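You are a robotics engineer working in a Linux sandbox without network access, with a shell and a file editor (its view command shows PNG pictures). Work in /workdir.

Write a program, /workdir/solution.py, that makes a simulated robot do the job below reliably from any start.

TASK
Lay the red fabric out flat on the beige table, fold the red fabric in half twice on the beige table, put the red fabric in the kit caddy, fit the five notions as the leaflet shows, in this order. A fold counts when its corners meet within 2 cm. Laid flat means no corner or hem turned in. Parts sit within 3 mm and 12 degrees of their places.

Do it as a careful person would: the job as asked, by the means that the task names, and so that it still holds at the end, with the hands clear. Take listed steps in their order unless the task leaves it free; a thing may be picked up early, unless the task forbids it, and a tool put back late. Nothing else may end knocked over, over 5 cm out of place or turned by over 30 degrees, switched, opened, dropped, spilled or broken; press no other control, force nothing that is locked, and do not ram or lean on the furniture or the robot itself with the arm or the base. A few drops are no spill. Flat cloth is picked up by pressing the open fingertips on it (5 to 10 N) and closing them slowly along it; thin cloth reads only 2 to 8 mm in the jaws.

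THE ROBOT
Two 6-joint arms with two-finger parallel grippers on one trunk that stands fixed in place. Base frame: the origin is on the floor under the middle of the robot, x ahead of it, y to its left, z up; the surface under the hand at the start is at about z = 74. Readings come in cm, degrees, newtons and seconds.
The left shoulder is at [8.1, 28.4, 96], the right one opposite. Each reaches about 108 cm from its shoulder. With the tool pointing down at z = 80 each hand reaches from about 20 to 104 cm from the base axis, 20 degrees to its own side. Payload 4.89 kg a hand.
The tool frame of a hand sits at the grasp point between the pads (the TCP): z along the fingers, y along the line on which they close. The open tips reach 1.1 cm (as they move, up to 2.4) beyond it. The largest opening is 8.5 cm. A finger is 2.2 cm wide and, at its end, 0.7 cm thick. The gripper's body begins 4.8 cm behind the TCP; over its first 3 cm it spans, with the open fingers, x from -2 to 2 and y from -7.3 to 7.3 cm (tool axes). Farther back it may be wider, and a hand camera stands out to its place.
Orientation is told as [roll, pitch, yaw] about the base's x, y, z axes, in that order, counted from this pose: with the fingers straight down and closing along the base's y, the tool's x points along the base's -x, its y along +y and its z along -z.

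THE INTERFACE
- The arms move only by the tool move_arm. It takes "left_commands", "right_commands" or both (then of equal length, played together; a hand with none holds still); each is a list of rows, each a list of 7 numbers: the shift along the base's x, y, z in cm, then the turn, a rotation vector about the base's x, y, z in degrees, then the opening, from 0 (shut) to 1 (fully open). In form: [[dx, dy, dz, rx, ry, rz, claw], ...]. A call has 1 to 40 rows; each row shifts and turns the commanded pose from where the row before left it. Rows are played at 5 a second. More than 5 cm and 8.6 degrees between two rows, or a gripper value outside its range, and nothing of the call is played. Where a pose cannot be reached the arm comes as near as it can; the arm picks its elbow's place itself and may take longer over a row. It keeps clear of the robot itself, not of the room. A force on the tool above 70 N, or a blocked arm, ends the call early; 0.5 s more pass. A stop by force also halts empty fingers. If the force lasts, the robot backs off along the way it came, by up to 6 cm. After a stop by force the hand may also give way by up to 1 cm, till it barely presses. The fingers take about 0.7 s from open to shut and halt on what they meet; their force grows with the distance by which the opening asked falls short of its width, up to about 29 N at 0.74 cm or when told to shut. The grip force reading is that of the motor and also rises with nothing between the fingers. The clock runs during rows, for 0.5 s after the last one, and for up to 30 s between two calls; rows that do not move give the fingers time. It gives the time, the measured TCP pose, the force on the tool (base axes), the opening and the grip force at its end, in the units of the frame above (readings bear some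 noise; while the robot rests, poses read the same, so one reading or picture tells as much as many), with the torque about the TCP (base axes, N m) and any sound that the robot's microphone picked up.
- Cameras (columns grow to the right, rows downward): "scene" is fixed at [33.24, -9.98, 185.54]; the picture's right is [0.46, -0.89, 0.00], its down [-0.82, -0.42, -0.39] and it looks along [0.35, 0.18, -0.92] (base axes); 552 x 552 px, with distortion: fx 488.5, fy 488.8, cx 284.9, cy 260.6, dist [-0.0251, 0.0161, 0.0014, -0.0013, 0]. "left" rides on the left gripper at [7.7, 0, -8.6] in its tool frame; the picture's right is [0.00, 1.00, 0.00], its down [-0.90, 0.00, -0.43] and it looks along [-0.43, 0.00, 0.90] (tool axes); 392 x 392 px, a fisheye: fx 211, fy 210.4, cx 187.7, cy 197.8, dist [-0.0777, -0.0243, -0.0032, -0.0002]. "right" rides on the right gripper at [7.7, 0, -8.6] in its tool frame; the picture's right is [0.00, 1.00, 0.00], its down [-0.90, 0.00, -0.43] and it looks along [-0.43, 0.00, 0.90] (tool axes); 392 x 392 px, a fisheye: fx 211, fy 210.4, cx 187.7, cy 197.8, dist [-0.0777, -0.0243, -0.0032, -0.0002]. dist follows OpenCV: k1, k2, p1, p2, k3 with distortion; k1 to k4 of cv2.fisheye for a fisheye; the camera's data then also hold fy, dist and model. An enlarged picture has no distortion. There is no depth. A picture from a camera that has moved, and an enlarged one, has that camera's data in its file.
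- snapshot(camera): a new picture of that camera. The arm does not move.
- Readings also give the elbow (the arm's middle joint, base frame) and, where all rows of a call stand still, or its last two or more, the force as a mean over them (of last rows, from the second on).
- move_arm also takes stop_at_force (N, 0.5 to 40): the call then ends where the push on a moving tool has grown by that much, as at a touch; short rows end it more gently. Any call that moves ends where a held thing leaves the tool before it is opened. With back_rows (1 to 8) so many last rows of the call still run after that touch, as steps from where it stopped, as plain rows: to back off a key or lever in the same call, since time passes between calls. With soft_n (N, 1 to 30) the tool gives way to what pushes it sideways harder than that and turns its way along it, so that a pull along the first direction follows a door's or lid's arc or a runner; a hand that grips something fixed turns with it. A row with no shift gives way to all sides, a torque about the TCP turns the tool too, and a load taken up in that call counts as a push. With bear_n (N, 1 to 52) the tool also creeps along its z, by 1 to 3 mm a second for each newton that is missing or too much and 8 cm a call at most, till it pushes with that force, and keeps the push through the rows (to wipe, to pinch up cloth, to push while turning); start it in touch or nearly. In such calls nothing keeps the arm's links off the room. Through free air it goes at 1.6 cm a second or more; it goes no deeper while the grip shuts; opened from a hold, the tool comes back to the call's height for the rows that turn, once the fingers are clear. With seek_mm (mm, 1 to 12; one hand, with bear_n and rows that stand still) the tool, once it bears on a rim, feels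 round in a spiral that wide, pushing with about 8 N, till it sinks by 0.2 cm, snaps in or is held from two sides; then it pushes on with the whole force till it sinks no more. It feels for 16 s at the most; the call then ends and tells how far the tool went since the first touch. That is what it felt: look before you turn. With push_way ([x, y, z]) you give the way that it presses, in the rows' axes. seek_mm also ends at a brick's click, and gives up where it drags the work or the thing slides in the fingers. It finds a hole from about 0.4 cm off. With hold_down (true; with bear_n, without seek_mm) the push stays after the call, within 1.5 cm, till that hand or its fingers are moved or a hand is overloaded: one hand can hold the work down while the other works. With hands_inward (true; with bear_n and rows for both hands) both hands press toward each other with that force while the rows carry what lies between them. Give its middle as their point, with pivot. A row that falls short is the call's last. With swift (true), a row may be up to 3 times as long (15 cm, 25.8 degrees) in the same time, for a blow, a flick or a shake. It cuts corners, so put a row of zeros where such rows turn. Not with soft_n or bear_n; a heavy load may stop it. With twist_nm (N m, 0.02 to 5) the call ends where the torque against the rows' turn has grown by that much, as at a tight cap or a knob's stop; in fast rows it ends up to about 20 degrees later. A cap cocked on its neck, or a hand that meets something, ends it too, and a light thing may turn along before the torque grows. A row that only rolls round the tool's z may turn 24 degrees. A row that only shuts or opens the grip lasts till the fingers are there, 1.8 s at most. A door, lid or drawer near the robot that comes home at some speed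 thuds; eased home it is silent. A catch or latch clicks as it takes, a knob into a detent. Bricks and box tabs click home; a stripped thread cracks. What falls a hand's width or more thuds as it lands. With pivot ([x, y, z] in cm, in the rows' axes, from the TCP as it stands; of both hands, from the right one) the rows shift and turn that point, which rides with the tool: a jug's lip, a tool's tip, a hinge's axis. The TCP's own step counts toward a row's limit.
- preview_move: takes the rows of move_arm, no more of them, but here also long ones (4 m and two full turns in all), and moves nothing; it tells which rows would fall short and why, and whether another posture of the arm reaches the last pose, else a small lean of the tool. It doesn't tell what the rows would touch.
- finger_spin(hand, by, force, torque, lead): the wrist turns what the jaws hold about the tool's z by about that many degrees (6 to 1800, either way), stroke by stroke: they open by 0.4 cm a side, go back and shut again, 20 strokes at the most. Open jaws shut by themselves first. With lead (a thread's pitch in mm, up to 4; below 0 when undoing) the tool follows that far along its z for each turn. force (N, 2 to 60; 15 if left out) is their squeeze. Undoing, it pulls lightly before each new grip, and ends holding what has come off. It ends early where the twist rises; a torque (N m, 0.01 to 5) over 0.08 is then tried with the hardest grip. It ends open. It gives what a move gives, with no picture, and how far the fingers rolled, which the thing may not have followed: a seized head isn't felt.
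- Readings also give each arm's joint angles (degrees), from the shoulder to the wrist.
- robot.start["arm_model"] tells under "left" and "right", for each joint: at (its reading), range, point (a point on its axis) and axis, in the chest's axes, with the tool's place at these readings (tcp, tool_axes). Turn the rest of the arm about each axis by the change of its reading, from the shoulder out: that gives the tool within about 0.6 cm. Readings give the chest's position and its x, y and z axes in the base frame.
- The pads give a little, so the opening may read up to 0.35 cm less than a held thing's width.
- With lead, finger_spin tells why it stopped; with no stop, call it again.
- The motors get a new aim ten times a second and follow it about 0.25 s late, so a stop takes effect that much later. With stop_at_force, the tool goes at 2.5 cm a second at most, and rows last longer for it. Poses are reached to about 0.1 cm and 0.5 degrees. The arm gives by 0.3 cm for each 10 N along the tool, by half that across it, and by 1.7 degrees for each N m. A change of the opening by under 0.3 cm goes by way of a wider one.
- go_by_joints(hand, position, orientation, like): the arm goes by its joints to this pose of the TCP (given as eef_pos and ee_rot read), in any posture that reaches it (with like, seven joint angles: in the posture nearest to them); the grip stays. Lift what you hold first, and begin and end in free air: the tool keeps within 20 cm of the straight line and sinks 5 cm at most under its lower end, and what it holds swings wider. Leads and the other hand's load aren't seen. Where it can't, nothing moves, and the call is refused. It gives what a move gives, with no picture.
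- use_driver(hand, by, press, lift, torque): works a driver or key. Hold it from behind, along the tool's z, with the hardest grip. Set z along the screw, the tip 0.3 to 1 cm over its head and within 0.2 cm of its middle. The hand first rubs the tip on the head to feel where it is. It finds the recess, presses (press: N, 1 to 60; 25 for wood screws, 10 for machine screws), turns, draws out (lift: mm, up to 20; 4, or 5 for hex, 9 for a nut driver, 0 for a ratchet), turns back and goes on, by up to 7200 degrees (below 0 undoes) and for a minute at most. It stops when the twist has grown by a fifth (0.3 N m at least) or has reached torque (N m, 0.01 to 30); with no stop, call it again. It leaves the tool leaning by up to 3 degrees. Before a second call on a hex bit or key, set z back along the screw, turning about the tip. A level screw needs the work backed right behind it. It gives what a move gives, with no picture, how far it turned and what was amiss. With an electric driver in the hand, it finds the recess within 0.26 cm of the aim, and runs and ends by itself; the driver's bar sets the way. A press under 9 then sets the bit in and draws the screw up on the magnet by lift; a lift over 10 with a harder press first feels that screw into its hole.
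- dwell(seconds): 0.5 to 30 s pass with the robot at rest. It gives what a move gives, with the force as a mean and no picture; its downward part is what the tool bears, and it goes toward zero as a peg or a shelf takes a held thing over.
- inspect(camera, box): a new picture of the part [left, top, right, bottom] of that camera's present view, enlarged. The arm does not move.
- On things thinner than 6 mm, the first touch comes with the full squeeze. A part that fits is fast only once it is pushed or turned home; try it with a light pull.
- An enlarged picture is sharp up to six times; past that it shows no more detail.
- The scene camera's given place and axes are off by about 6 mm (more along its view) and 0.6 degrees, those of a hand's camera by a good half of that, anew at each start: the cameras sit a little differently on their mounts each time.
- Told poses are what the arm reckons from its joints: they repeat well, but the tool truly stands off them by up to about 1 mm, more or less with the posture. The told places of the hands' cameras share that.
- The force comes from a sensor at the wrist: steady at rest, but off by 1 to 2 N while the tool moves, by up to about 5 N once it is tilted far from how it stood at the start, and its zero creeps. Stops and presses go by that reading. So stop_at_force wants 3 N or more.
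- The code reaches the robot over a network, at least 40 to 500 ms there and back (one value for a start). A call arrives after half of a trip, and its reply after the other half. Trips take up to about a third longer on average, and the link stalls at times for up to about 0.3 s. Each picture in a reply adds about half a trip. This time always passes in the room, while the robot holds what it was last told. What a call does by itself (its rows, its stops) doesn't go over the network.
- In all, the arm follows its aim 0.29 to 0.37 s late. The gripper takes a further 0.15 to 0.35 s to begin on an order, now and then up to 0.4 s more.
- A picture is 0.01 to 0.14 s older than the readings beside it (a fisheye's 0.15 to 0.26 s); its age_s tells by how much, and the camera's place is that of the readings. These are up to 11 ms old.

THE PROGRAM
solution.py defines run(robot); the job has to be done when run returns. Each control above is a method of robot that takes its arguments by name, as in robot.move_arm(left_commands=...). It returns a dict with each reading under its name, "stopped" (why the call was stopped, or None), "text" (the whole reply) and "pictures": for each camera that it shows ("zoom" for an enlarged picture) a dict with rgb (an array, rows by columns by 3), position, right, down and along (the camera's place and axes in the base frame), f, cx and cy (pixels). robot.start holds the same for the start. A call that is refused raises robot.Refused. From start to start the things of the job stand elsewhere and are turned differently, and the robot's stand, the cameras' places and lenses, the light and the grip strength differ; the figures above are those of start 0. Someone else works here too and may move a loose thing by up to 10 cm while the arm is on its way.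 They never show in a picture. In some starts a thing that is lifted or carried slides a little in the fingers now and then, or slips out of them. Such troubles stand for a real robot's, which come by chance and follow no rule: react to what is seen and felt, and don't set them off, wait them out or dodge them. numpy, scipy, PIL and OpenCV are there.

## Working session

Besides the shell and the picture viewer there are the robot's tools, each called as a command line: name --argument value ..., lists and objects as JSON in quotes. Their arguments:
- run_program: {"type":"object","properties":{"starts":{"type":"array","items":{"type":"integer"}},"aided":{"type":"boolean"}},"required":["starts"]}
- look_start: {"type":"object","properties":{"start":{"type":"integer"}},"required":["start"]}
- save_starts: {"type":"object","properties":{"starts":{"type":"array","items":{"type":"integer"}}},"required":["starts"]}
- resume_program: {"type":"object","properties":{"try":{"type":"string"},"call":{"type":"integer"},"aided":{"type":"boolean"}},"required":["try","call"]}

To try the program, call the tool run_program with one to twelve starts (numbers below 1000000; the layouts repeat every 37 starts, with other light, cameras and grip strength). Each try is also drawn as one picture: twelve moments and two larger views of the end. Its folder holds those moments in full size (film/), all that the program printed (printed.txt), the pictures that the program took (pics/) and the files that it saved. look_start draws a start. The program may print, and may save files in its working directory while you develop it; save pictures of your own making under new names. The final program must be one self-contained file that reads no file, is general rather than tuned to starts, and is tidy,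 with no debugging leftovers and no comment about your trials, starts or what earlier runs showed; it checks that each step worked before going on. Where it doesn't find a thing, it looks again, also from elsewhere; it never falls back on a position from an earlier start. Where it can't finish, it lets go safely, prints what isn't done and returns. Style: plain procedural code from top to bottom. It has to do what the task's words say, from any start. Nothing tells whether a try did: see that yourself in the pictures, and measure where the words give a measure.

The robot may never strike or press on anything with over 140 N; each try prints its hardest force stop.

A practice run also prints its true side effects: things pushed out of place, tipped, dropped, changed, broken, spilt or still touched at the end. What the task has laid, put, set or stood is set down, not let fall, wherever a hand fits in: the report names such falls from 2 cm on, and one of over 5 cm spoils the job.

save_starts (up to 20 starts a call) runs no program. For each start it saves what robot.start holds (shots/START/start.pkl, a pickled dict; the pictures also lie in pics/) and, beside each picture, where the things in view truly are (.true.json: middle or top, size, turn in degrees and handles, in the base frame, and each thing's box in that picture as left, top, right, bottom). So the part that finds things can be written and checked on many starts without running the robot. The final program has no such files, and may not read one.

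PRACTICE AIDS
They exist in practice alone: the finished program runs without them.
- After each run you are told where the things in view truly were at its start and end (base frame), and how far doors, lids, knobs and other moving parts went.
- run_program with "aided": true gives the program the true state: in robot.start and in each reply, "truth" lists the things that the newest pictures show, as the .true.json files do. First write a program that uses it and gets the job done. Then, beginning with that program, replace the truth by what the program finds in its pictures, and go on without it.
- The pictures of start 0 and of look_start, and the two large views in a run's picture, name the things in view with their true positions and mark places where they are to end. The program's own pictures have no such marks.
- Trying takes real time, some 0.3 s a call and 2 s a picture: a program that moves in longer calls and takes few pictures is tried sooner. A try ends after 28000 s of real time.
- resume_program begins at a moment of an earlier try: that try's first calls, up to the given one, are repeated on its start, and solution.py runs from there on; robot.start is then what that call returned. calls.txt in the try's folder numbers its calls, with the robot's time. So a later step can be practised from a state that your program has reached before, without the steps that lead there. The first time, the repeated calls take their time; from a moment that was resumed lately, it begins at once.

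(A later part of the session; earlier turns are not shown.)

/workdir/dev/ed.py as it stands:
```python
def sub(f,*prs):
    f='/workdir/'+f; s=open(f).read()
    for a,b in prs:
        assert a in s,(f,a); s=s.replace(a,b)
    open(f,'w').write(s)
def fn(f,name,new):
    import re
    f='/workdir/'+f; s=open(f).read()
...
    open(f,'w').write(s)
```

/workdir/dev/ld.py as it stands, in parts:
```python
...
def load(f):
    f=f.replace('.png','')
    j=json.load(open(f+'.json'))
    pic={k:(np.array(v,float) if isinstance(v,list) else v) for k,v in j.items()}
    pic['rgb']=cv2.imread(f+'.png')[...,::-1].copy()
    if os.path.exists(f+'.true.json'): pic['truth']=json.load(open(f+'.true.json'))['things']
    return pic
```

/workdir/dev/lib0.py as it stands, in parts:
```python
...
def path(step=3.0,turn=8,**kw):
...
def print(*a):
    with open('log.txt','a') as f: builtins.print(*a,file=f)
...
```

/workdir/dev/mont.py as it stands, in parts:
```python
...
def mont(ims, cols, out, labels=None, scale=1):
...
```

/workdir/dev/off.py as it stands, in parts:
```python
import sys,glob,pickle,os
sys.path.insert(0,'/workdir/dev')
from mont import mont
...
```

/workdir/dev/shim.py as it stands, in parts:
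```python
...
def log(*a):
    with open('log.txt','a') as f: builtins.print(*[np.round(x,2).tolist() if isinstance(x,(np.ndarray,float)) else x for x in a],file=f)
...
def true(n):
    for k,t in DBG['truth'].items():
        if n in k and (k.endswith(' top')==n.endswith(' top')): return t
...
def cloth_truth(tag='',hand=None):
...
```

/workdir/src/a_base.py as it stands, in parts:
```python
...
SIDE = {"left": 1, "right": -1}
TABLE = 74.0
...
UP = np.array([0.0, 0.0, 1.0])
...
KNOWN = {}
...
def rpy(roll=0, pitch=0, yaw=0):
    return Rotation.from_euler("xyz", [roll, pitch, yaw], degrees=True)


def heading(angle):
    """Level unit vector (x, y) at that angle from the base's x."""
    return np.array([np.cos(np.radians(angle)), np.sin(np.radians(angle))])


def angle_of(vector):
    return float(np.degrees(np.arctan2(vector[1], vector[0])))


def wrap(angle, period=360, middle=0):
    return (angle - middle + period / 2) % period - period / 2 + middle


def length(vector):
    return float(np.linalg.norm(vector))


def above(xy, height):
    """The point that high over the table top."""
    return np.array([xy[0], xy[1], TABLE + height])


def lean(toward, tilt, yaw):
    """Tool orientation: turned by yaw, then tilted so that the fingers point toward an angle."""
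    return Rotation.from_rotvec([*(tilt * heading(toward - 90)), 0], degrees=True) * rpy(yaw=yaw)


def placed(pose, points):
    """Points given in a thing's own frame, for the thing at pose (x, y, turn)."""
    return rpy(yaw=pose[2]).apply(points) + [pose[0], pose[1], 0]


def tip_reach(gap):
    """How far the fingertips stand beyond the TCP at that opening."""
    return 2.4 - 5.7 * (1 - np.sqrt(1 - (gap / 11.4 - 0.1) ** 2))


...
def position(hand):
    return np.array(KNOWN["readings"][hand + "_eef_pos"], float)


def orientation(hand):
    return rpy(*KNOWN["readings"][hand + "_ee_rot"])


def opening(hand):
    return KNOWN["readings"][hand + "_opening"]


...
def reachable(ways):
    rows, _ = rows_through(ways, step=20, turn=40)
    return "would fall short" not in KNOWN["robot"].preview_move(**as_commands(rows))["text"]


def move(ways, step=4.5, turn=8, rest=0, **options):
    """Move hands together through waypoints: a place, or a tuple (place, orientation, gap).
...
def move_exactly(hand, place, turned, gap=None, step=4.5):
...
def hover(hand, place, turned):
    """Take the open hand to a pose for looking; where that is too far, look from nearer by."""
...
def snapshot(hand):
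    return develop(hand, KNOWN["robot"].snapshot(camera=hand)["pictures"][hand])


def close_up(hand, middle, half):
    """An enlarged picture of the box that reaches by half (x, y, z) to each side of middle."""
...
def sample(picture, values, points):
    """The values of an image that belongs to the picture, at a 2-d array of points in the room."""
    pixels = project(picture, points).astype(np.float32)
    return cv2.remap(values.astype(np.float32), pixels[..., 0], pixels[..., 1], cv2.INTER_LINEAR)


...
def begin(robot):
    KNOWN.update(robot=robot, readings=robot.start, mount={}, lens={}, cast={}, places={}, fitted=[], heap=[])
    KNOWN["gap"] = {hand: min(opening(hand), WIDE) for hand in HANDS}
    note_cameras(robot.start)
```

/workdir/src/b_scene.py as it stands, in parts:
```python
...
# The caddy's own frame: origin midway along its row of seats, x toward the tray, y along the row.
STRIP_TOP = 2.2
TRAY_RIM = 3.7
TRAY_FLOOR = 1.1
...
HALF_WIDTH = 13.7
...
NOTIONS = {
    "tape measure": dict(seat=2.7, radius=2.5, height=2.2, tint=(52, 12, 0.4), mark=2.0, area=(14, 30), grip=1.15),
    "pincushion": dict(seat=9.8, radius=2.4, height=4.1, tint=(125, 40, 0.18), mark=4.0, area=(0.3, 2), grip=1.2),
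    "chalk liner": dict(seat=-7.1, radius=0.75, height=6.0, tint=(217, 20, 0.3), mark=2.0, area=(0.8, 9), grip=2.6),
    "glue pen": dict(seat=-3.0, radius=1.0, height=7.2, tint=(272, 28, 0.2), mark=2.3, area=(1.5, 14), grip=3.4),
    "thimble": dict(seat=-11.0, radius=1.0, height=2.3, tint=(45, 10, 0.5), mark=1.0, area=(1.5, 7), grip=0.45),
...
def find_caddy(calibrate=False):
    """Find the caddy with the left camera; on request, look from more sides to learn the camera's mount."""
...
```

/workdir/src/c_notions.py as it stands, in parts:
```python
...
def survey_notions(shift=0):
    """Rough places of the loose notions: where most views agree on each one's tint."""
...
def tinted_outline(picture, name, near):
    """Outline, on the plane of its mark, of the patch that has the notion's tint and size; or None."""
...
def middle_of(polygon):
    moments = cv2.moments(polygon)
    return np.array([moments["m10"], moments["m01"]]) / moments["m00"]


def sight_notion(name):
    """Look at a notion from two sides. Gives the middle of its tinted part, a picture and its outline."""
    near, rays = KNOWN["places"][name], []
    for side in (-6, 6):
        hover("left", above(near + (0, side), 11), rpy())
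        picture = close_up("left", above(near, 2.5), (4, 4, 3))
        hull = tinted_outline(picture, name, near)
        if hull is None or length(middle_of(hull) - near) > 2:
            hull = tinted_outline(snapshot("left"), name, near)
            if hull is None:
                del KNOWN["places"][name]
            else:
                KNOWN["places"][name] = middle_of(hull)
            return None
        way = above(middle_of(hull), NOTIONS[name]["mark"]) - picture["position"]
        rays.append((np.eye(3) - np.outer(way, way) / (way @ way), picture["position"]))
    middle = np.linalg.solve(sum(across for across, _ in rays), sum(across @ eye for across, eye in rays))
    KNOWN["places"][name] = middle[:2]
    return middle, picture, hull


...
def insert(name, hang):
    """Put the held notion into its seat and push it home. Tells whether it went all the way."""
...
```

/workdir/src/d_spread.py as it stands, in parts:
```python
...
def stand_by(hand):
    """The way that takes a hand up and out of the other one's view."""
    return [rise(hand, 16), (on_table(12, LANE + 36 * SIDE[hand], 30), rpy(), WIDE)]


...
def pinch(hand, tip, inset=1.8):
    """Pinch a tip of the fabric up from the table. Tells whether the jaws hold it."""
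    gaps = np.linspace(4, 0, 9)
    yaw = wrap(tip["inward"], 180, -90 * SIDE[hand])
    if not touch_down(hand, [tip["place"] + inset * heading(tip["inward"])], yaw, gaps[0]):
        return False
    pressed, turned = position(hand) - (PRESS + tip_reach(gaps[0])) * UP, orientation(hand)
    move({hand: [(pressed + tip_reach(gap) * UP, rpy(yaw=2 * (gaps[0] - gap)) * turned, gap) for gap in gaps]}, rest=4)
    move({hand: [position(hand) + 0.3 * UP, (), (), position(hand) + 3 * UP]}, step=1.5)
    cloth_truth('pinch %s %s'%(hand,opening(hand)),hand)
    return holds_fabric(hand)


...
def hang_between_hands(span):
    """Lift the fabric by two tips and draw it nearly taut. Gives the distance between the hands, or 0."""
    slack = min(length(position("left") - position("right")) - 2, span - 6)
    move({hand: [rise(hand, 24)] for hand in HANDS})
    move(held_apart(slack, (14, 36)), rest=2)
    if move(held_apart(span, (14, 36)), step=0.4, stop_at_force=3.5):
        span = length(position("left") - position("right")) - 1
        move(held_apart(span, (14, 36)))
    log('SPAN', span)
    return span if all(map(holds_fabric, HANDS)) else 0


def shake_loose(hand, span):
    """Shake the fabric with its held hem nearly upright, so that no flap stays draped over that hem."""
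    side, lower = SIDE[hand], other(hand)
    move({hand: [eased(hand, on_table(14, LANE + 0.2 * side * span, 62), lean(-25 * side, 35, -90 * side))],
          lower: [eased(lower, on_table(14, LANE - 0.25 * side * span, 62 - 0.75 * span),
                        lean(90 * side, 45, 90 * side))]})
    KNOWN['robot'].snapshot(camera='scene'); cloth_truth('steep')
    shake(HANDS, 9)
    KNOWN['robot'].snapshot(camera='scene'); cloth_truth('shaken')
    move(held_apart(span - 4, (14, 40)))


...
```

```bash
cd /workdir && ls runs | tr '\n' ' '; echo; ls -d runs/*start[357]; for r in runs/*start[357]; do echo $r; ls $r | tr '\n' ' '; ls $r/pics | grep png | tr '\n' ' '; done; cat dev/mont.py; python3 - <<'E'
import json,glob
for s in (3,5,7,0):
    f=sorted(glob.glob(f'/workdir/shots/{s}/pics/*scene*.true.json'))[0]
    d=json.load(open(f))
    for t in (d if isinstance(d,list) else d.get('things',d)):
        if any(k in t['name'] for k in ('pen','thimble','chalk')): print(s,t)
E
```

```text
002_start0 003_start0 004_start0 005_start0 006_start0 007_start0 008_start0 009_start0 009_start1 009_start11 009_start9 010_start0 010_start1 010_start11 010_start12 010_start2 010_start9 011_start1 012_start1 013_start1 014_start1 015_start1 016_start1 017_start1 018_start1 019_start1 020_start1 021_start1 022_start0 022_start11 022_start12 022_start13 022_start16 022_start17 022_start19 022_start3 022_start5 022_start7 023_start16 024_start11 024_start12 024_start13 024_start17 024_start19 024_start3 024_start5 025_start12 025_start16 026_start12 026_start16 027_start1 027_start12 027_start16 027_start17 028_start1 028_start12 028_start16 028_start17 029_start1 030_start1 031_start1 032_start1 
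runs/022_start3
runs/022_start5
runs/022_start7
runs/024_start3
runs/024_start5
runs/022_start3
calls.txt film film.png k002_caddy.pkl k003_table.pkl k005_caddy.pkl k006_table.pkl log.txt pics printed.txt solution.py 000_left.png 000_right.png 000_scene.png 002_zoom.png 003_zoom.png 006_zoom.png 007_zoom.png runs/022_start5
calls.txt film film.png k002_caddy.pkl k003_table.pkl k005_caddy.pkl k006_table.pkl k008_caddy.pkl k009_table.pkl k011_caddy.pkl k012_table.pkl log.txt pics printed.txt solution.py 000_left.png 000_right.png 000_scene.png 002_zoom.png 003_zoom.png 006_zoom.png 007_zoom.png 010_zoom.png 011_zoom.png 013_zoom.png 014_zoom.png runs/022_start7
calls.txt film film.png k002_caddy.pkl k003_table.pkl k005_caddy.pkl k006_table.pkl log.txt pics printed.txt solution.py 000_left.png 000_right.png 000_scene.png 002_zoom.png 003_zoom.png 006_zoom.png 007_zoom.png runs/024_start3
calls.txt film film.png k003_caddy.pkl k006_caddy.pkl k009_caddy.pkl k012_caddy.pkl k015_caddy.pkl k018_table.pkl k021_table.pkl k024_table.pkl k027_table.pkl k030_table.pkl k033_heap.pkl k038_survey.pkl k041_survey.pkl k044_survey.pkl k047_pincushion.pkl k050_pincushion.pkl k053_tape.pkl k056_tape.pkl k059_pen.pkl k062_pen.pkl k065_chalk.pkl k068_chalk.pkl k071_thimble.pkl k074_thimble.pkl log.txt mount.pkl pics printed.txt solution.py 000_left.png 000_right.png 000_scene.png 003_zoom.png 007_zoom.png 010_zoom.png 014_zoom.png 017_zoom.png 020_zoom.png 024_zoom.png 028_zoom.png 031_zoom.png 035_zoom.png 038_zoom.png 044_zoom.png 048_zoom.png 051_zoom.png 055_zoom.png 058_zoom.png 061_zoom.png 065_zoom.png 068_zoom.png 071_zoom.png 075_zoom.png 078_zoom.png 082_zoom.png 085_zoom.png runs/024_start5
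calls.txt film film.png k003_caddy.pkl k006_caddy.pkl k009_caddy.pkl k012_caddy.pkl k015_caddy.pkl k018_table.pkl k021_table.pkl k024_table.pkl k027_table.pkl k030_table.pkl k033_heap.pkl k038_survey.pkl k041_survey.pkl k044_survey.pkl k047_pincushion.pkl k050_pincushion.pkl k053_tape.pkl k056_tape.pkl k059_pen.pkl k062_pen.pkl k065_chalk.pkl k068_chalk.pkl k071_thimble.pkl k074_thimble.pkl log.txt mount.pkl pics printed.txt solution.py 000_left.png 000_right.png 000_scene.png 003_zoom.png 007_zoom.png 010_zoom.png 014_zoom.png 017_zoom.png 020_zoom.png 024_zoom.png 028_zoom.png 031_zoom.png 035_zoom.png 038_zoom.png 044_zoom.png 048_zoom.png 051_zoom.png 055_zoom.png 058_zoom.png 061_zoom.png 065_zoom.png 068_zoom.png 072_zoom.png 075_zoom.png 078_zoom.png 082_zoom.png 085_zoom.png import sys, cv2, numpy as np
def mont(ims, cols, out, labels=None, scale=1):
    ims=[cv2.resize(i,None,fx=scale,fy=scale,interpolation=cv2.INTER_AREA if scale<1 else cv2.INTER_CUBIC) if scale!=1 else i.copy() for i in ims]
    h=max(i.shape[0] for i in ims); w=max(i.shape[1] for i in ims)
    rows=(len(ims)+cols-1)//cols
    M=np.zeros((rows*h,cols*w,3),np.uint8)
    for k,i in enumerate(ims):
        if i.ndim==2: i=cv2.cvtColor(i,cv2.COLOR_GRAY2BGR)
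        if labels: cv2.putText(i,str(labels[k]),(4,16),0,0.5,(0,255,0),1,cv2.LINE_AA)
        M[k//cols*h:k//cols*h+i.shape[0],k%cols*w:k%cols*w+i.shape[1]]=i
    cv2.imwrite(out,M)
if __name__=='__main__':
    out,cols,scale=sys.argv[1],int(sys.argv[2]),float(sys.argv[3])
    fs=sys.argv[4:]
    mont([cv2.imread(f) for f in fs],cols,out,[ '/'.join(f.replace('/pics','').split('/')[-2:]) for f in fs],scale)
3 {'name': 'fabric glue pen', 'centre': [50.3, 44.6, 75.0], 'size': [2.0, 2.0, 7.2], 'yaw': -166.0, 'tilt': 90, 'foot_top_z': [73.8, 76.2], 'box': [171, 180, 191, 199]}
3 {'name': 'brass thimble', 'centre': [52.3, 47.8, 75.1], 'size': [2.0, 2.0, 2.3], 'yaw': 164.0, 'tilt': 0, 'foot_top_z': [74.0, 76.3], 'box': [181, 175, 188, 185]}
3 {'name': 'chalk liner', 'centre': [52.9, 0.9, 77.0], 'size': [1.5, 1.5, 6.0], 'yaw': 167.0, 'tilt': 0, 'foot_top_z': [74.0, 80.0], 'box': [250, 290, 256, 306]}
5 {'name': 'fabric glue pen', 'centre': [58.1, 21.1, 75.0], 'size': [2.0, 2.0, 7.2], 'yaw': -176.0, 'tilt': 90, 'foot_top_z': [73.6, 76.4], 'box': [404, 302, 421, 335]}
5 {'name': 'brass thimble', 'centre': [74.1, 58.0, 75.1], 'size': [2.0, 2.0, 2.3], 'yaw': 150.0, 'tilt': 0, 'foot_top_z': [74.0, 76.3], 'box': [249, 442, 261, 459]}
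5 {'name': 'chalk liner', 'centre': [60.4, 38.7, 77.3], 'size': [1.5, 1.5, 6.0], 'yaw': -69.0, 'tilt': 0, 'foot_top_z': [74.3, 80.3], 'box': [370, 366, 381, 391]}
7 {'name': 'fabric glue pen', 'centre': [61.8, 48.6, 75.0], 'size': [2.0, 2.0, 7.2], 'yaw': 0.0, 'tilt': 90, 'foot_top_z': [73.8, 76.2], 'box': [119, 281, 145, 298]}
7 {'name': 'brass thimble', 'centre': [62.5, 34.4, 75.4], 'size': [2.0, 2.0, 2.3], 'yaw': -14.0, 'tilt': 0, 'foot_top_z': [74.3, 76.6], 'box': [173, 302, 181, 313]}
7 {'name': 'chalk liner', 'centre': [56.8, 30.7, 77.3], 'size': [1.5, 1.5, 6.0], 'yaw': -24.0, 'tilt': 0, 'foot_top_z': [74.3, 80.3], 'box': [171, 315, 178, 332]}
0 {'name': 'fabric glue pen', 'centre': [48.6, 20.8, 77.9], 'size': [2.0, 2.0, 7.2], 'yaw': -83.0, 'tilt': 0, 'foot_top_z': [74.3, 81.5], 'box': [189, 324, 203, 341]}
0 {'name': 'brass thimble', 'centre': [60.9, 12.0, 75.1], 'size': [2.0, 2.0, 2.3], 'yaw': 162.0, 'tilt': 0, 'foot_top_z': [74.0, 76.3], 'box': [253, 303, 262, 312]}
0 {'name': 'chalk liner', 'centre': [64.2, 8.1, 77.0], 'size': [1.5, 1.5, 6.0], 'yaw': -170.0, 'tilt': 0, 'foot_top_z': [74.0, 80.0], 'box': [275, 295, 281, 307]}
```

```bash
cd /workdir && grep -v '^  #' runs/032_start1/log.txt | cut -c1-230 | head -20; nproc; free -g
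```

```text
TRUE look#6 area 1338 [[39.2, -33.7, 74.5], [39.5, 11.3, 74.1], [68.8, 11.9, 74.1], [68.0, -32.8, 75.1]] 30:28.8 21:29.3 32:44.7 01:45.0 31:52.5 02:54.4 0.99 75.1
TRUE look#10 area 1337 [[39.2, -33.7, 74.5], [39.5, 11.3, 74.1], [68.8, 11.9, 74.1], [68.0, -32.8, 75.1]] 30:28.8 21:29.3 32:44.7 01:45.0 31:52.5 02:54.4 0.99 75.1
TRUE look#21 area 1335 [[41.3, -34.9, 74.4], [41.3, 10.1, 74.1], [70.7, 10.8, 74.1], [70.1, -33.9, 75.1]] 30:28.8 21:29.4 32:44.7 01:45.0 31:52.6 02:54.3 1.0 75.1
TRUE look#25 area 1339 [[41.3, -34.9, 74.4], [41.3, 10.1, 74.1], [70.7, 10.8, 74.1], [70.1, -33.9, 75.1]] 30:28.8 21:29.4 32:44.7 01:45.0 31:52.6 02:54.3 1.0 75.1
FLAT [56.16, -12.07] 0.27 29.27 45.17
TRUE look#36 area 1348 [[36.5, -34.3, 74.0], [37.3, 10.3, 73.1], [66.3, 11.1, 74.1], [65.4, -33.8, 75.1]] 30:28.9 21:29.0 32:44.9 01:44.6 31:52.3 02:54.3 0.99 75.1
TRUE look#40 area 1342 [[36.5, -34.3, 74.0], [37.3, 10.3, 73.1], [66.3, 11.1, 74.1], [65.4, -33.8, 75.1]] 30:28.9 21:29.0 32:44.9 01:44.6 31:52.3 02:54.3 0.99 75.1
FAR [66.43, 10.7] [66.22, -34.4]
  preview left hand would fall short: row 7 (row 7: the arm would meet the robot's body; short by 0.5 cm and 0.0 degrees; another posture of the arm reaches the last pose)
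  preview right hand would fall short: row 4, 5, 6, 7, 8, 9, 10, 11, 12, 13, 14 (row 4: the arm would meet the robot's body; short by 4.2 cm and 13.0 degrees; another posture of th
  preview right hand would fall short: row 4, 5, 6, 7, 8, 9, 10, 11, 12, 13, 14 (row 4: the arm would meet the robot's body; short by 3.3 cm and 10.0 degrees; another posture of th
  preview right hand would fall short: row 4, 5, 6, 7, 8, 9, 10, 11, 12, 13, 14, 15 (row 4: the arm would meet the robot's body; short by 4.1 cm and 14.0 degrees; another posture o
  preview right hand would fall short: row 4, 5, 6, 7, 8, 9, 10, 11, 12 (row 4: the arm would meet the robot's body; short by 0.7 cm and 2.0 degrees; another posture of the arm rea
  preview right hand would fall short: row 4, 5, 6, 7, 8, 9, 10, 11, 12, 13, 14 (row 4: the arm would meet the robot's body; short by 2.8 cm and 10.0 degrees; another posture of th
TRUE look#59 area 683 [[66.1, -34.5, 75.6], [66.5, 9.9, 75.1], [66.2, 11.1, 74.1], [65.3, -33.8, 75.1]] 30:1.2 21:1.6 32:44.9 01:44.4 31:43.7 02:45.6 0.51 75.7
BOX1 [59.15, -11.81] 89.11 45.68 14.63 683.41
TRUE look#67 area 687 [[66.6, -41.4, 74.7], [66.7, 3.1, 75.1], [66.3, 4.3, 74.1], [65.8, -41.1, 74.6]] 30:0.9 21:1.6 32:45.4 01:44.5 31:44.2 02:45.7 0.51 75.4
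F2 [59.3, -18.85] 89.31 45.95 44.01
Traceback (most recent call last):
  File "solution.py", line 1186, in run
2
               total        used        free      shared  buff/cache   available
Mem:               3           0           3           0           0           3
Swap:              0           0           0
```

```bash
cd /workdir && python3 - <<'E'
import pickle,sys,cv2,numpy as np
sys.path.insert(0,'dev')
from mont import mont
ims=[];L=[]
for r in ('024_start3','024_start5','024_start11'):
    for k in ('k059_pen','k062_pen','k065_chalk','k071_thimble'):
        try: q=pickle.load(open(f'runs/{r}/{k}.pkl','rb'))
        except Exception as e: print(e); continue
        ims.append(cv2.resize(q['rgb'][...,::-1].copy(),(330,330))); L.append(r[4:]+k); print(q['rgb'].shape,q['position'])
mont(ims,4,'v/a.png',L)
E
```

```text
(392, 392, 3) [42.51 38.65 93.6 ]
(392, 392, 3) [42.52 50.65 93.59]
(392, 392, 3) [45.11 -5.2  93.49]
(392, 392, 3) [44.57 41.81 93.64]
(392, 392, 3) [50.39 15.08 93.58]
(392, 392, 3) [50.53 27.21 93.64]
(392, 392, 3) [52.69 32.73 93.53]
(392, 392, 3) [66.45 52.17 93.65]
(392, 392, 3) [55.91 48.62 93.54]
(392, 392, 3) [55.89 60.55 93.58]
(392, 392, 3) [56.43  7.47 93.63]
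(392, 392, 3) [42.84 31.71 93.6 ]
```

View /workdir/v/a.png

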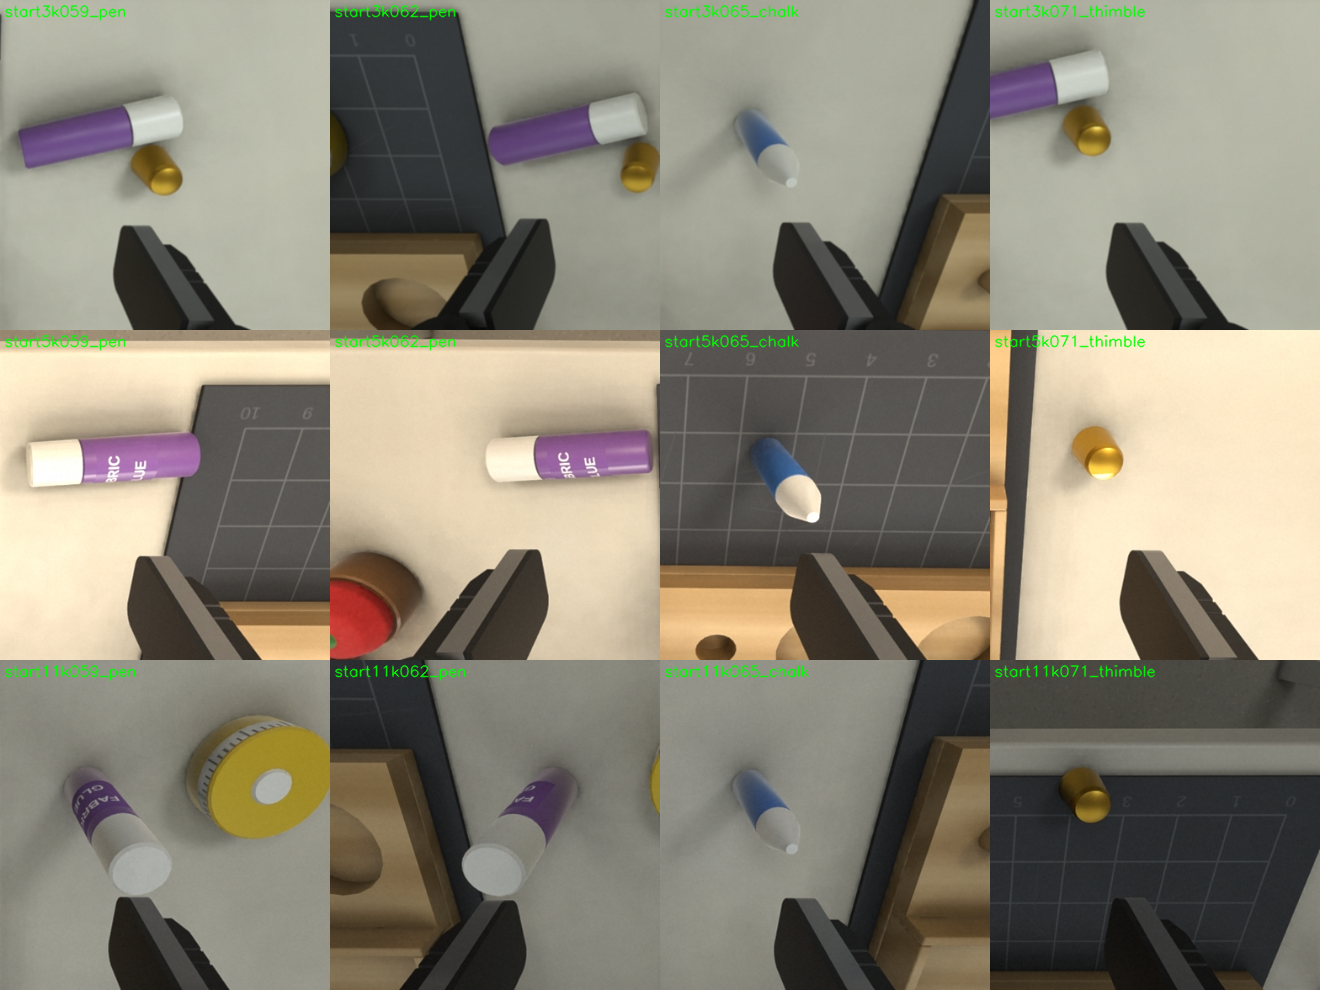

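```bash
cd /workdir && cat dev/ed.py && python3 - <<'E'
import sys
sys.path.insert(0,'/workdir/dev')
from ed import sub,fn
s=open('src/c_notions.py').read()
head=s[:s.index('def sight_notion')]
new='''def cap_direction(name, middle, views):
    """If a pen-shaped notion lies on its side, the angle from its foot to its white end; else None."""
    notion = NOTIONS[name]
    moments = [cv2.moments(hull) for _, hull in views]
    first, second = (angle_of((each["mu20"] - each["mu02"], 2 * each["mu11"])) / 2 for each in moments)
    if "barrel" not in notion or abs(wrap(first - second, 180)) > 25:
        return None

    def whiteness(angle):
        beyond = [[middle + [*(along * heading(angle) + across * heading(angle + 90)), 0]
                   for along in notion["barrel"] / 2 + np.linspace(0.6, 1.6, 11)]
                  for across in (-notion["radius"] - 0.4, 0, notion["radius"] + 0.4)]
        return sum(np.median(sample(picture, picture["rgb"][..., 2], beyond), 1) @ (-1, 2, -1) for picture, _ in views)

    axis = (first + wrap(second, 180, first)) / 2
    return max((axis, axis + 180), key=whiteness)


def ground_level(picture, place, radius):
    """How high the ground around a place is: that of the dark mat, of the table or in between."""
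    ring = np.array([[above(place + radius * heading(angle), MAT_TOP) for angle in range(0, 360, 10)]])
    colour = sample(picture, picture["colour"], ring)[0]
    ground = colour[colour.min(1) > 0.72 * colour.max(1)]
    return MAT_TOP * (np.mean((ground[:, 2] > 1.06 * ground[:, 0]) & (ground.max(1) < 120)) if len(ground) else 0.5)


def sight_notion(name):
    """Look at a notion from two sides. Gives the middle of its tinted part and the ground's height, or None."""
    near, views, rays = KNOWN["places"][name], [], []
    for side in (-6, 6):
        hover("left", above(near + (0, side), 11), rpy())
        picture = close_up("left", above(near, 2.5), (4, 4, 3))
        hull = tinted_outline(picture, name, near)
        if hull is None or length(middle_of(hull) - near) > 2:
            hull = tinted_outline(snapshot("left"), name, near)
            if hull is None:
                del KNOWN["places"][name]
            else:
                KNOWN["places"][name] = middle_of(hull)
            return None
        way = above(middle_of(hull), NOTIONS[name]["mark"]) - picture["position"]
        views.append((picture, hull))
        rays.append((np.eye(3) - np.outer(way, way) / (way @ way), picture["position"]))
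    middle = np.linalg.solve(sum(across for across, _ in rays), sum(across @ eye for across, eye in rays))
    KNOWN["places"][name], KNOWN["lying"][name] = middle[:2], cap_direction(name, middle, views)
    return middle, ground_level(picture, middle[:2], NOTIONS[name]["radius"] + 0.5)


def find_notion(name):
    for attempt in range(6):
        if name not in KNOWN["places"]:
            survey_notions(shift=2 * attempt)
        sighting = name in KNOWN["places"] and sight_notion(name)
        if sighting:
            return sighting
    raise RuntimeError(f"the {name} wasn't found")


# ---------------------------------------------------------------- handling the notions

def obstacles(name):
    """Rows of x, y, radius and height for all that stands near the notions, but for this one."""
    found = [[*seat_of("thimble"), 0.8, TRAY_RIM]] + [[*place, 3.5, 3.5] for place in KNOWN["heap"]]
    for x in np.arange(-3, 24.1, 1.5):
        for y in np.linspace(1 - HALF_WIDTH, HALF_WIDTH - 1, 18):
            found.append([*placed(KNOWN["caddy"], [x, y, 0])[:2], 1.1, STRIP_TOP if x < 4 else TRAY_RIM])
    for neighbour in set(KNOWN["places"]) - {name}:
        place, notion, cap = KNOWN["places"][neighbour], NOTIONS[neighbour], KNOWN["lying"].get(neighbour)
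        foot = SEAT_FLOOR if neighbour in KNOWN["fitted"] else MAT_TOP
        if cap is None:
            found.append([*place, notion["radius"], foot + notion["height"]])
        else:
            found += [[*place + along * heading(cap), notion["radius"], foot + 2 * notion["radius"]]
                      for along in range(-2, 5)]
    return np.array(found)


def seat_of(name):
    return placed(KNOWN["caddy"], [0, NOTIONS[name]["seat"], 0])[:2]


def hand_room(things, place, turned, gap):
    """Least distance from the things to the fingers, the gripper's body and its camera at that pose."""
    shape = [(x, y, z) for x in (5, 7.5, 10) for y in (-2.5, 0, 2.5) for z in (-11, -6.5)]
    for back in np.arange(0, 14, 0.5):
        wide = np.interp(back, (3.4, 3.5, 10, 10.5), (1.15, 2, 2, 4))
        spread = min(gap / 2 + 0.8 + 0.17 * back + 0.7 * max(back - 3.7, 0), 7.3)
        shape += [(x, y, tip_reach(gap) - back) for x in (-wide, 0, wide) for y in np.linspace(-spread, spread, 9)]
    points = place + turned.apply(shape)
    beside = np.linalg.norm(points[:, None, :2] - things[:, :2], axis=2) - things[:, 2]
    return np.maximum(beside, points[:, 2:] - TABLE - things[:, 3]).min()


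def holds(name):
    return -0.8 < opening("left") - 2 * NOTIONS[name]["radius"] < 0.25


def let_go(gap):
    move({"left": [(None, None, gap)]}, rest=2)
    move({"left": [position("left") + 3 * UP]}, step=0.8)
    move({"left": [above(position("left"), 12)]})


def grip_notion(name, place, turned, gap):
    """Come down over a notion and close on it. Tells whether the jaws hold something of its width."""
    move({"left": [(above(place, 12), turned, gap), place + 2.5 * UP]}, rest=1)
    if move({"left": [place + 0.3 * UP]}, step=0.5, stop_at_force=5):
        move({"left": [above(place, 12)]})
        return False
    move_exactly("left", place, turned)
    move({"left": [(None, None, gap - 0.6), (None, None, gap - 1.2), (None, None, 0)]}, rest=2)
    if holds(name):
        return True
    let_go(gap)
    return False


def plan_grip(name, middle, ground):
    """The grip with most room: that room, the pose, and the TCP's height over the foot once upright."""
    notion, things, cap = NOTIONS[name], obstacles(name), KNOWN["lying"][name]
    gap, reach = 2 * notion["radius"] + 1.2, tip_reach(2 * notion["radius"])
    if cap is None:
        hang = notion["grip"] + reach
        grips = [((above(middle, ground + hang), rpy(yaw=yaw), gap), hang)
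                 for yaw in sorted(range(-45, 135, 15), key=lambda yaw: abs(yaw - 90))]
    else:
        grips = []
        for tilt, flip in ((45, 0), (30, 0), (20, 180)):
            turned, axis = lean(cap, -tilt, cap + flip), ground + 0.75 + 0.5 * np.sin(np.radians(tilt))
            place = above(middle[:2] + 1.3 * heading(cap), axis) + (reach - 0.4) * turned.apply(UP)
            if reachable({"left": [(above(place, 12), turned), place]}):
                grips.append(((place, turned, gap), notion["barrel"] / 2 + 1.3 + (reach - 0.4) * np.sin(np.radians(tilt))))
    if not grips:
        raise RuntimeError(f"the {name} lies out of reach")
    return max(((hand_room(things, *pose), pose, hang) for pose, hang in grips), key=lambda grip: min(grip[0], 0.8))


def carry(name, hang, goal, height, turned):
    """Carry the held notion till its foot is that high over goal, keeping it as low as the way allows."""
    things, start = obstacles(name), position("left")[:2]
    margin = things[:, 2] + NOTIONS[name]["radius"] + 1 + 0.35 * things[:, 3]

    def route(via):
        stops = np.vstack([np.linspace(first, last, int(length(last - first) / 1.5) + 2)
                           for first, last in ((start, via), (via, goal))])
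        close = np.linalg.norm(stops[:, None] - things[:, :2], axis=2) < margin
        return np.column_stack([stops, np.max(close * things[:, 3], axis=1) + 0.8])

    vias = [(start + goal) / 2 + (x, y) for x in range(-12, 13, 4) for y in range(-12, 13, 6)]
    best = min((route(via) for via in vias if KNOWN["table"][0] + 3 < via[0] < KNOWN["caddy"][0] + 9),
               key=lambda stops: np.sum(1 + np.maximum(stops[:, 2] - 3, 0) ** 2))
    way = [(above(stop, stop[2] + hang), turned) for stop in best]
    move({"left": [way[0][0], *way, above(goal, height + hang)]}, step=2, rest=1)
    return holds(name)


def free_spots(name):
    """Level places for a notion that are out of the fabric's way and clear of all else, the nearest first."""
    things, front, middle = obstacles(name), KNOWN["table"][0], KNOWN["mat"]
    spots = [np.array([front + x, middle + y]) for x in (5, 7, 9) for y in range(-10, 12, 2)]
    spots += [np.array([front + x, middle + y]) for x in range(6, 30, 4) for y in range(20, 42, 4)]
    wanted = NOTIONS[name]["radius"] + np.where(things[:, 2] == 1.1, 1.8, 3)
    roomy = [spot for spot in spots if np.all(np.linalg.norm(things[:, :2] - spot, axis=1) - things[:, 2] > wanted)]
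    return sorted(roomy, key=lambda spot: length(spot - position("left")[:2]))


def set_down(name, hang):
    """Lower the held notion till it stands, and let go of it."""
    if holds(name):
        move({"left": [above(position("left"), hang - 1)]}, step=0.15, stop_at_force=3)
    KNOWN["places"][name], KNOWN["lying"][name] = position("left")[:2], None
    let_go(2 * NOTIONS[name]["radius"] + 1.2)


def set_aside(name, hang):
    carry(name, hang, free_spots(name)[0], 0.8, rpy(yaw=90))
    set_down(name, hang)


def stand_up(name, hang):
    """Turn the held notion, which lay on its side, upright and stand it on a free spot."""
    things, cap = obstacles(name), KNOWN["lying"][name]
    move({"left": [above(position("left"), 12)]}, step=2)
    for spot, toward in [(spot, toward) for spot in free_spots(name) for toward in (-20, -50, 10, -90)]:
        turned = lean(toward, 90, toward - cap) * orientation("left")
        ways = {"left": [(above(spot, 9 + hang), turned), above(spot, 1.2 + hang)]}
        if hand_room(things, above(spot, hang), turned, 4) > 1.5 and reachable(ways):
            move(ways, step=2.5, rest=1)
            set_down(name, hang)
            return
    raise RuntimeError(f"there is no room to stand the {name} up")


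def take_notion(name, make_room=True):
    """Find a notion and pick it up, upright. Gives the TCP's height over its foot."""
    for _ in range(8):
        middle, ground = find_notion(name)
        room, pose, hang = plan_grip(name, middle, ground)
        near = sorted((length(place - middle[:2]) - NOTIONS[neighbour]["radius"], neighbour)
                      for neighbour, place in KNOWN["places"].items() if neighbour not in (name, *KNOWN["fitted"]))
        if make_room and room < 0.15 and near and near[0][0] < 12:
            set_aside(near[0][1], take_notion(near[0][1], make_room=False))
        elif grip_notion(name, *pose):
            if KNOWN["lying"][name] is None:
                return hang
            stand_up(name, hang)
    raise RuntimeError(f"the {name} couldn't be picked up")


def insert(name, hang):
    """Put the held notion into its seat and push it home. Tells whether it went all the way."""
    entry, floor = (TRAY_RIM, STRIP_TOP) if name == "thimble" else (STRIP_TOP, SEAT_FLOOR)
    turned = rpy(yaw=KNOWN["caddy"][2] + 90)

    def proud():
        return position("left")[2] - TABLE - hang - floor

    if not carry(name, hang, seat_of(name), entry + 0.8, turned):
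        return False
    move_exactly("left", above(seat_of(name), entry + 0.8 + hang), turned)
    move({"left": [above(position("left"), floor - 1 + hang)]}, step=0.15, stop_at_force=8)
    if holds(name) and proud() > 0.4:
        KNOWN["readings"] = KNOWN["robot"].move_arm(left_commands=[[0] * 7] * 5, bear_n=9, seek_mm=4)
    return holds(name) and abs(proud()) < 0.55


def fit_notion(name):
    """Fit a notion into its seat. It counts if it went home and the caddy then stands where it stood."""
    for _ in range(5):
        hang = take_notion(name)
        if insert(name, hang):
            KNOWN["places"][name] = position("left")[:2]
            KNOWN["fitted"].append(name)
            let_go(2 * NOTIONS[name]["radius"] + 0.6)
            find_caddy()
            if length(KNOWN["places"][name] - seat_of(name)) < 0.8:
                return
            KNOWN["fitted"].remove(name)
        else:
            (set_aside if holds(name) else set_down)(name, hang)
            find_caddy()
    raise RuntimeError(f"the {name} wouldn't go into its seat")


def clear_table():
    """Set aside the notions that stand where the fabric is to be spread."""
    survey_notions()
    for name in NOTIONS:
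        if name not in KNOWN["places"]:
            find_notion(name)
    for _ in range(10):
        name = min(KNOWN["places"], key=lambda name: KNOWN["places"][name][1] - NOTIONS[name]["radius"])
        if KNOWN["places"][name][1] - NOTIONS[name]["radius"] > KNOWN["mat"] - 16:
            return
        set_aside(name, take_notion(name))
'''
open('src/c_notions.py','w').write(head+new)
sub('src/b_scene.py',('STRIP_TOP = 2.2\n','MAT_TOP = 0.3\nSEAT_FLOOR = 1.2\nSTRIP_TOP = 2.2\n'),
 ('area=(0.8, 9), grip=2.6)','area=(0.8, 9), grip=2.6,\n                        barrel=4.0)'),
 ('area=(1.5, 14), grip=3.4)','area=(1.5, 14), grip=3.4,\n                     barrel=5.0)'))
sub('src/a_base.py',('places={}, fitted','places={}, lying={}, fitted'))
fn('src/a_base.py','sight','')
sub('src/d_spread.py',('LANE + 36 * SIDE[hand], 30','LANE + 7 + 43 * SIDE[hand], 30'),
 ("    cloth_truth('pinch %s %s'%(hand,opening(hand)),hand)\n",""),
 ("    log('SPAN', span)\n",""),
 ("    KNOWN['robot'].snapshot(camera='scene'); cloth_truth('steep')\n",""),
 ("    KNOWN['robot'].snapshot(camera='scene'); cloth_truth('shaken')\n",""))
E
grep -n -B3 -A6 "^def mounted" src/a_base.py
```

```text
def sub(f,*prs):
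    f='/workdir/'+f; s=open(f).read()
    for a,b in prs:
        assert a in s,(f,a); s=s.replace(a,b)
    open(f,'w').write(s)
def fn(f,name,new):
    import re
    f='/workdir/'+f; s=open(f).read()
    a=s.index('def %s('%name); m=re.search(r'\n\n\n',s[a:]); b=a+m.start() if m else len(s.rstrip('\n'))
    s=s[:a]+new.strip('\n')+s[b:] if new.strip() else s[:a-3]+s[b:]
    open(f,'w').write(s)
181-                     picture.get("fy", picture["f"]) * y * scale + picture["cy"]], -1)
182-
183-
184:def mounted(picture, mount):
185-    """The picture with its camera's told place corrected by a shift and turn in the camera's axes."""
186-    told = picture.get("told", picture["position"])
187-    axes = np.column_stack([picture["right"], picture["down"], picture["along"]])
188-    turn = Rotation.from_rotvec(mount[3:], degrees=True).as_matrix()
189-    return dict(picture, told=told, position=told + axes @ mount[:3], axes=axes @ turn)
190-
```

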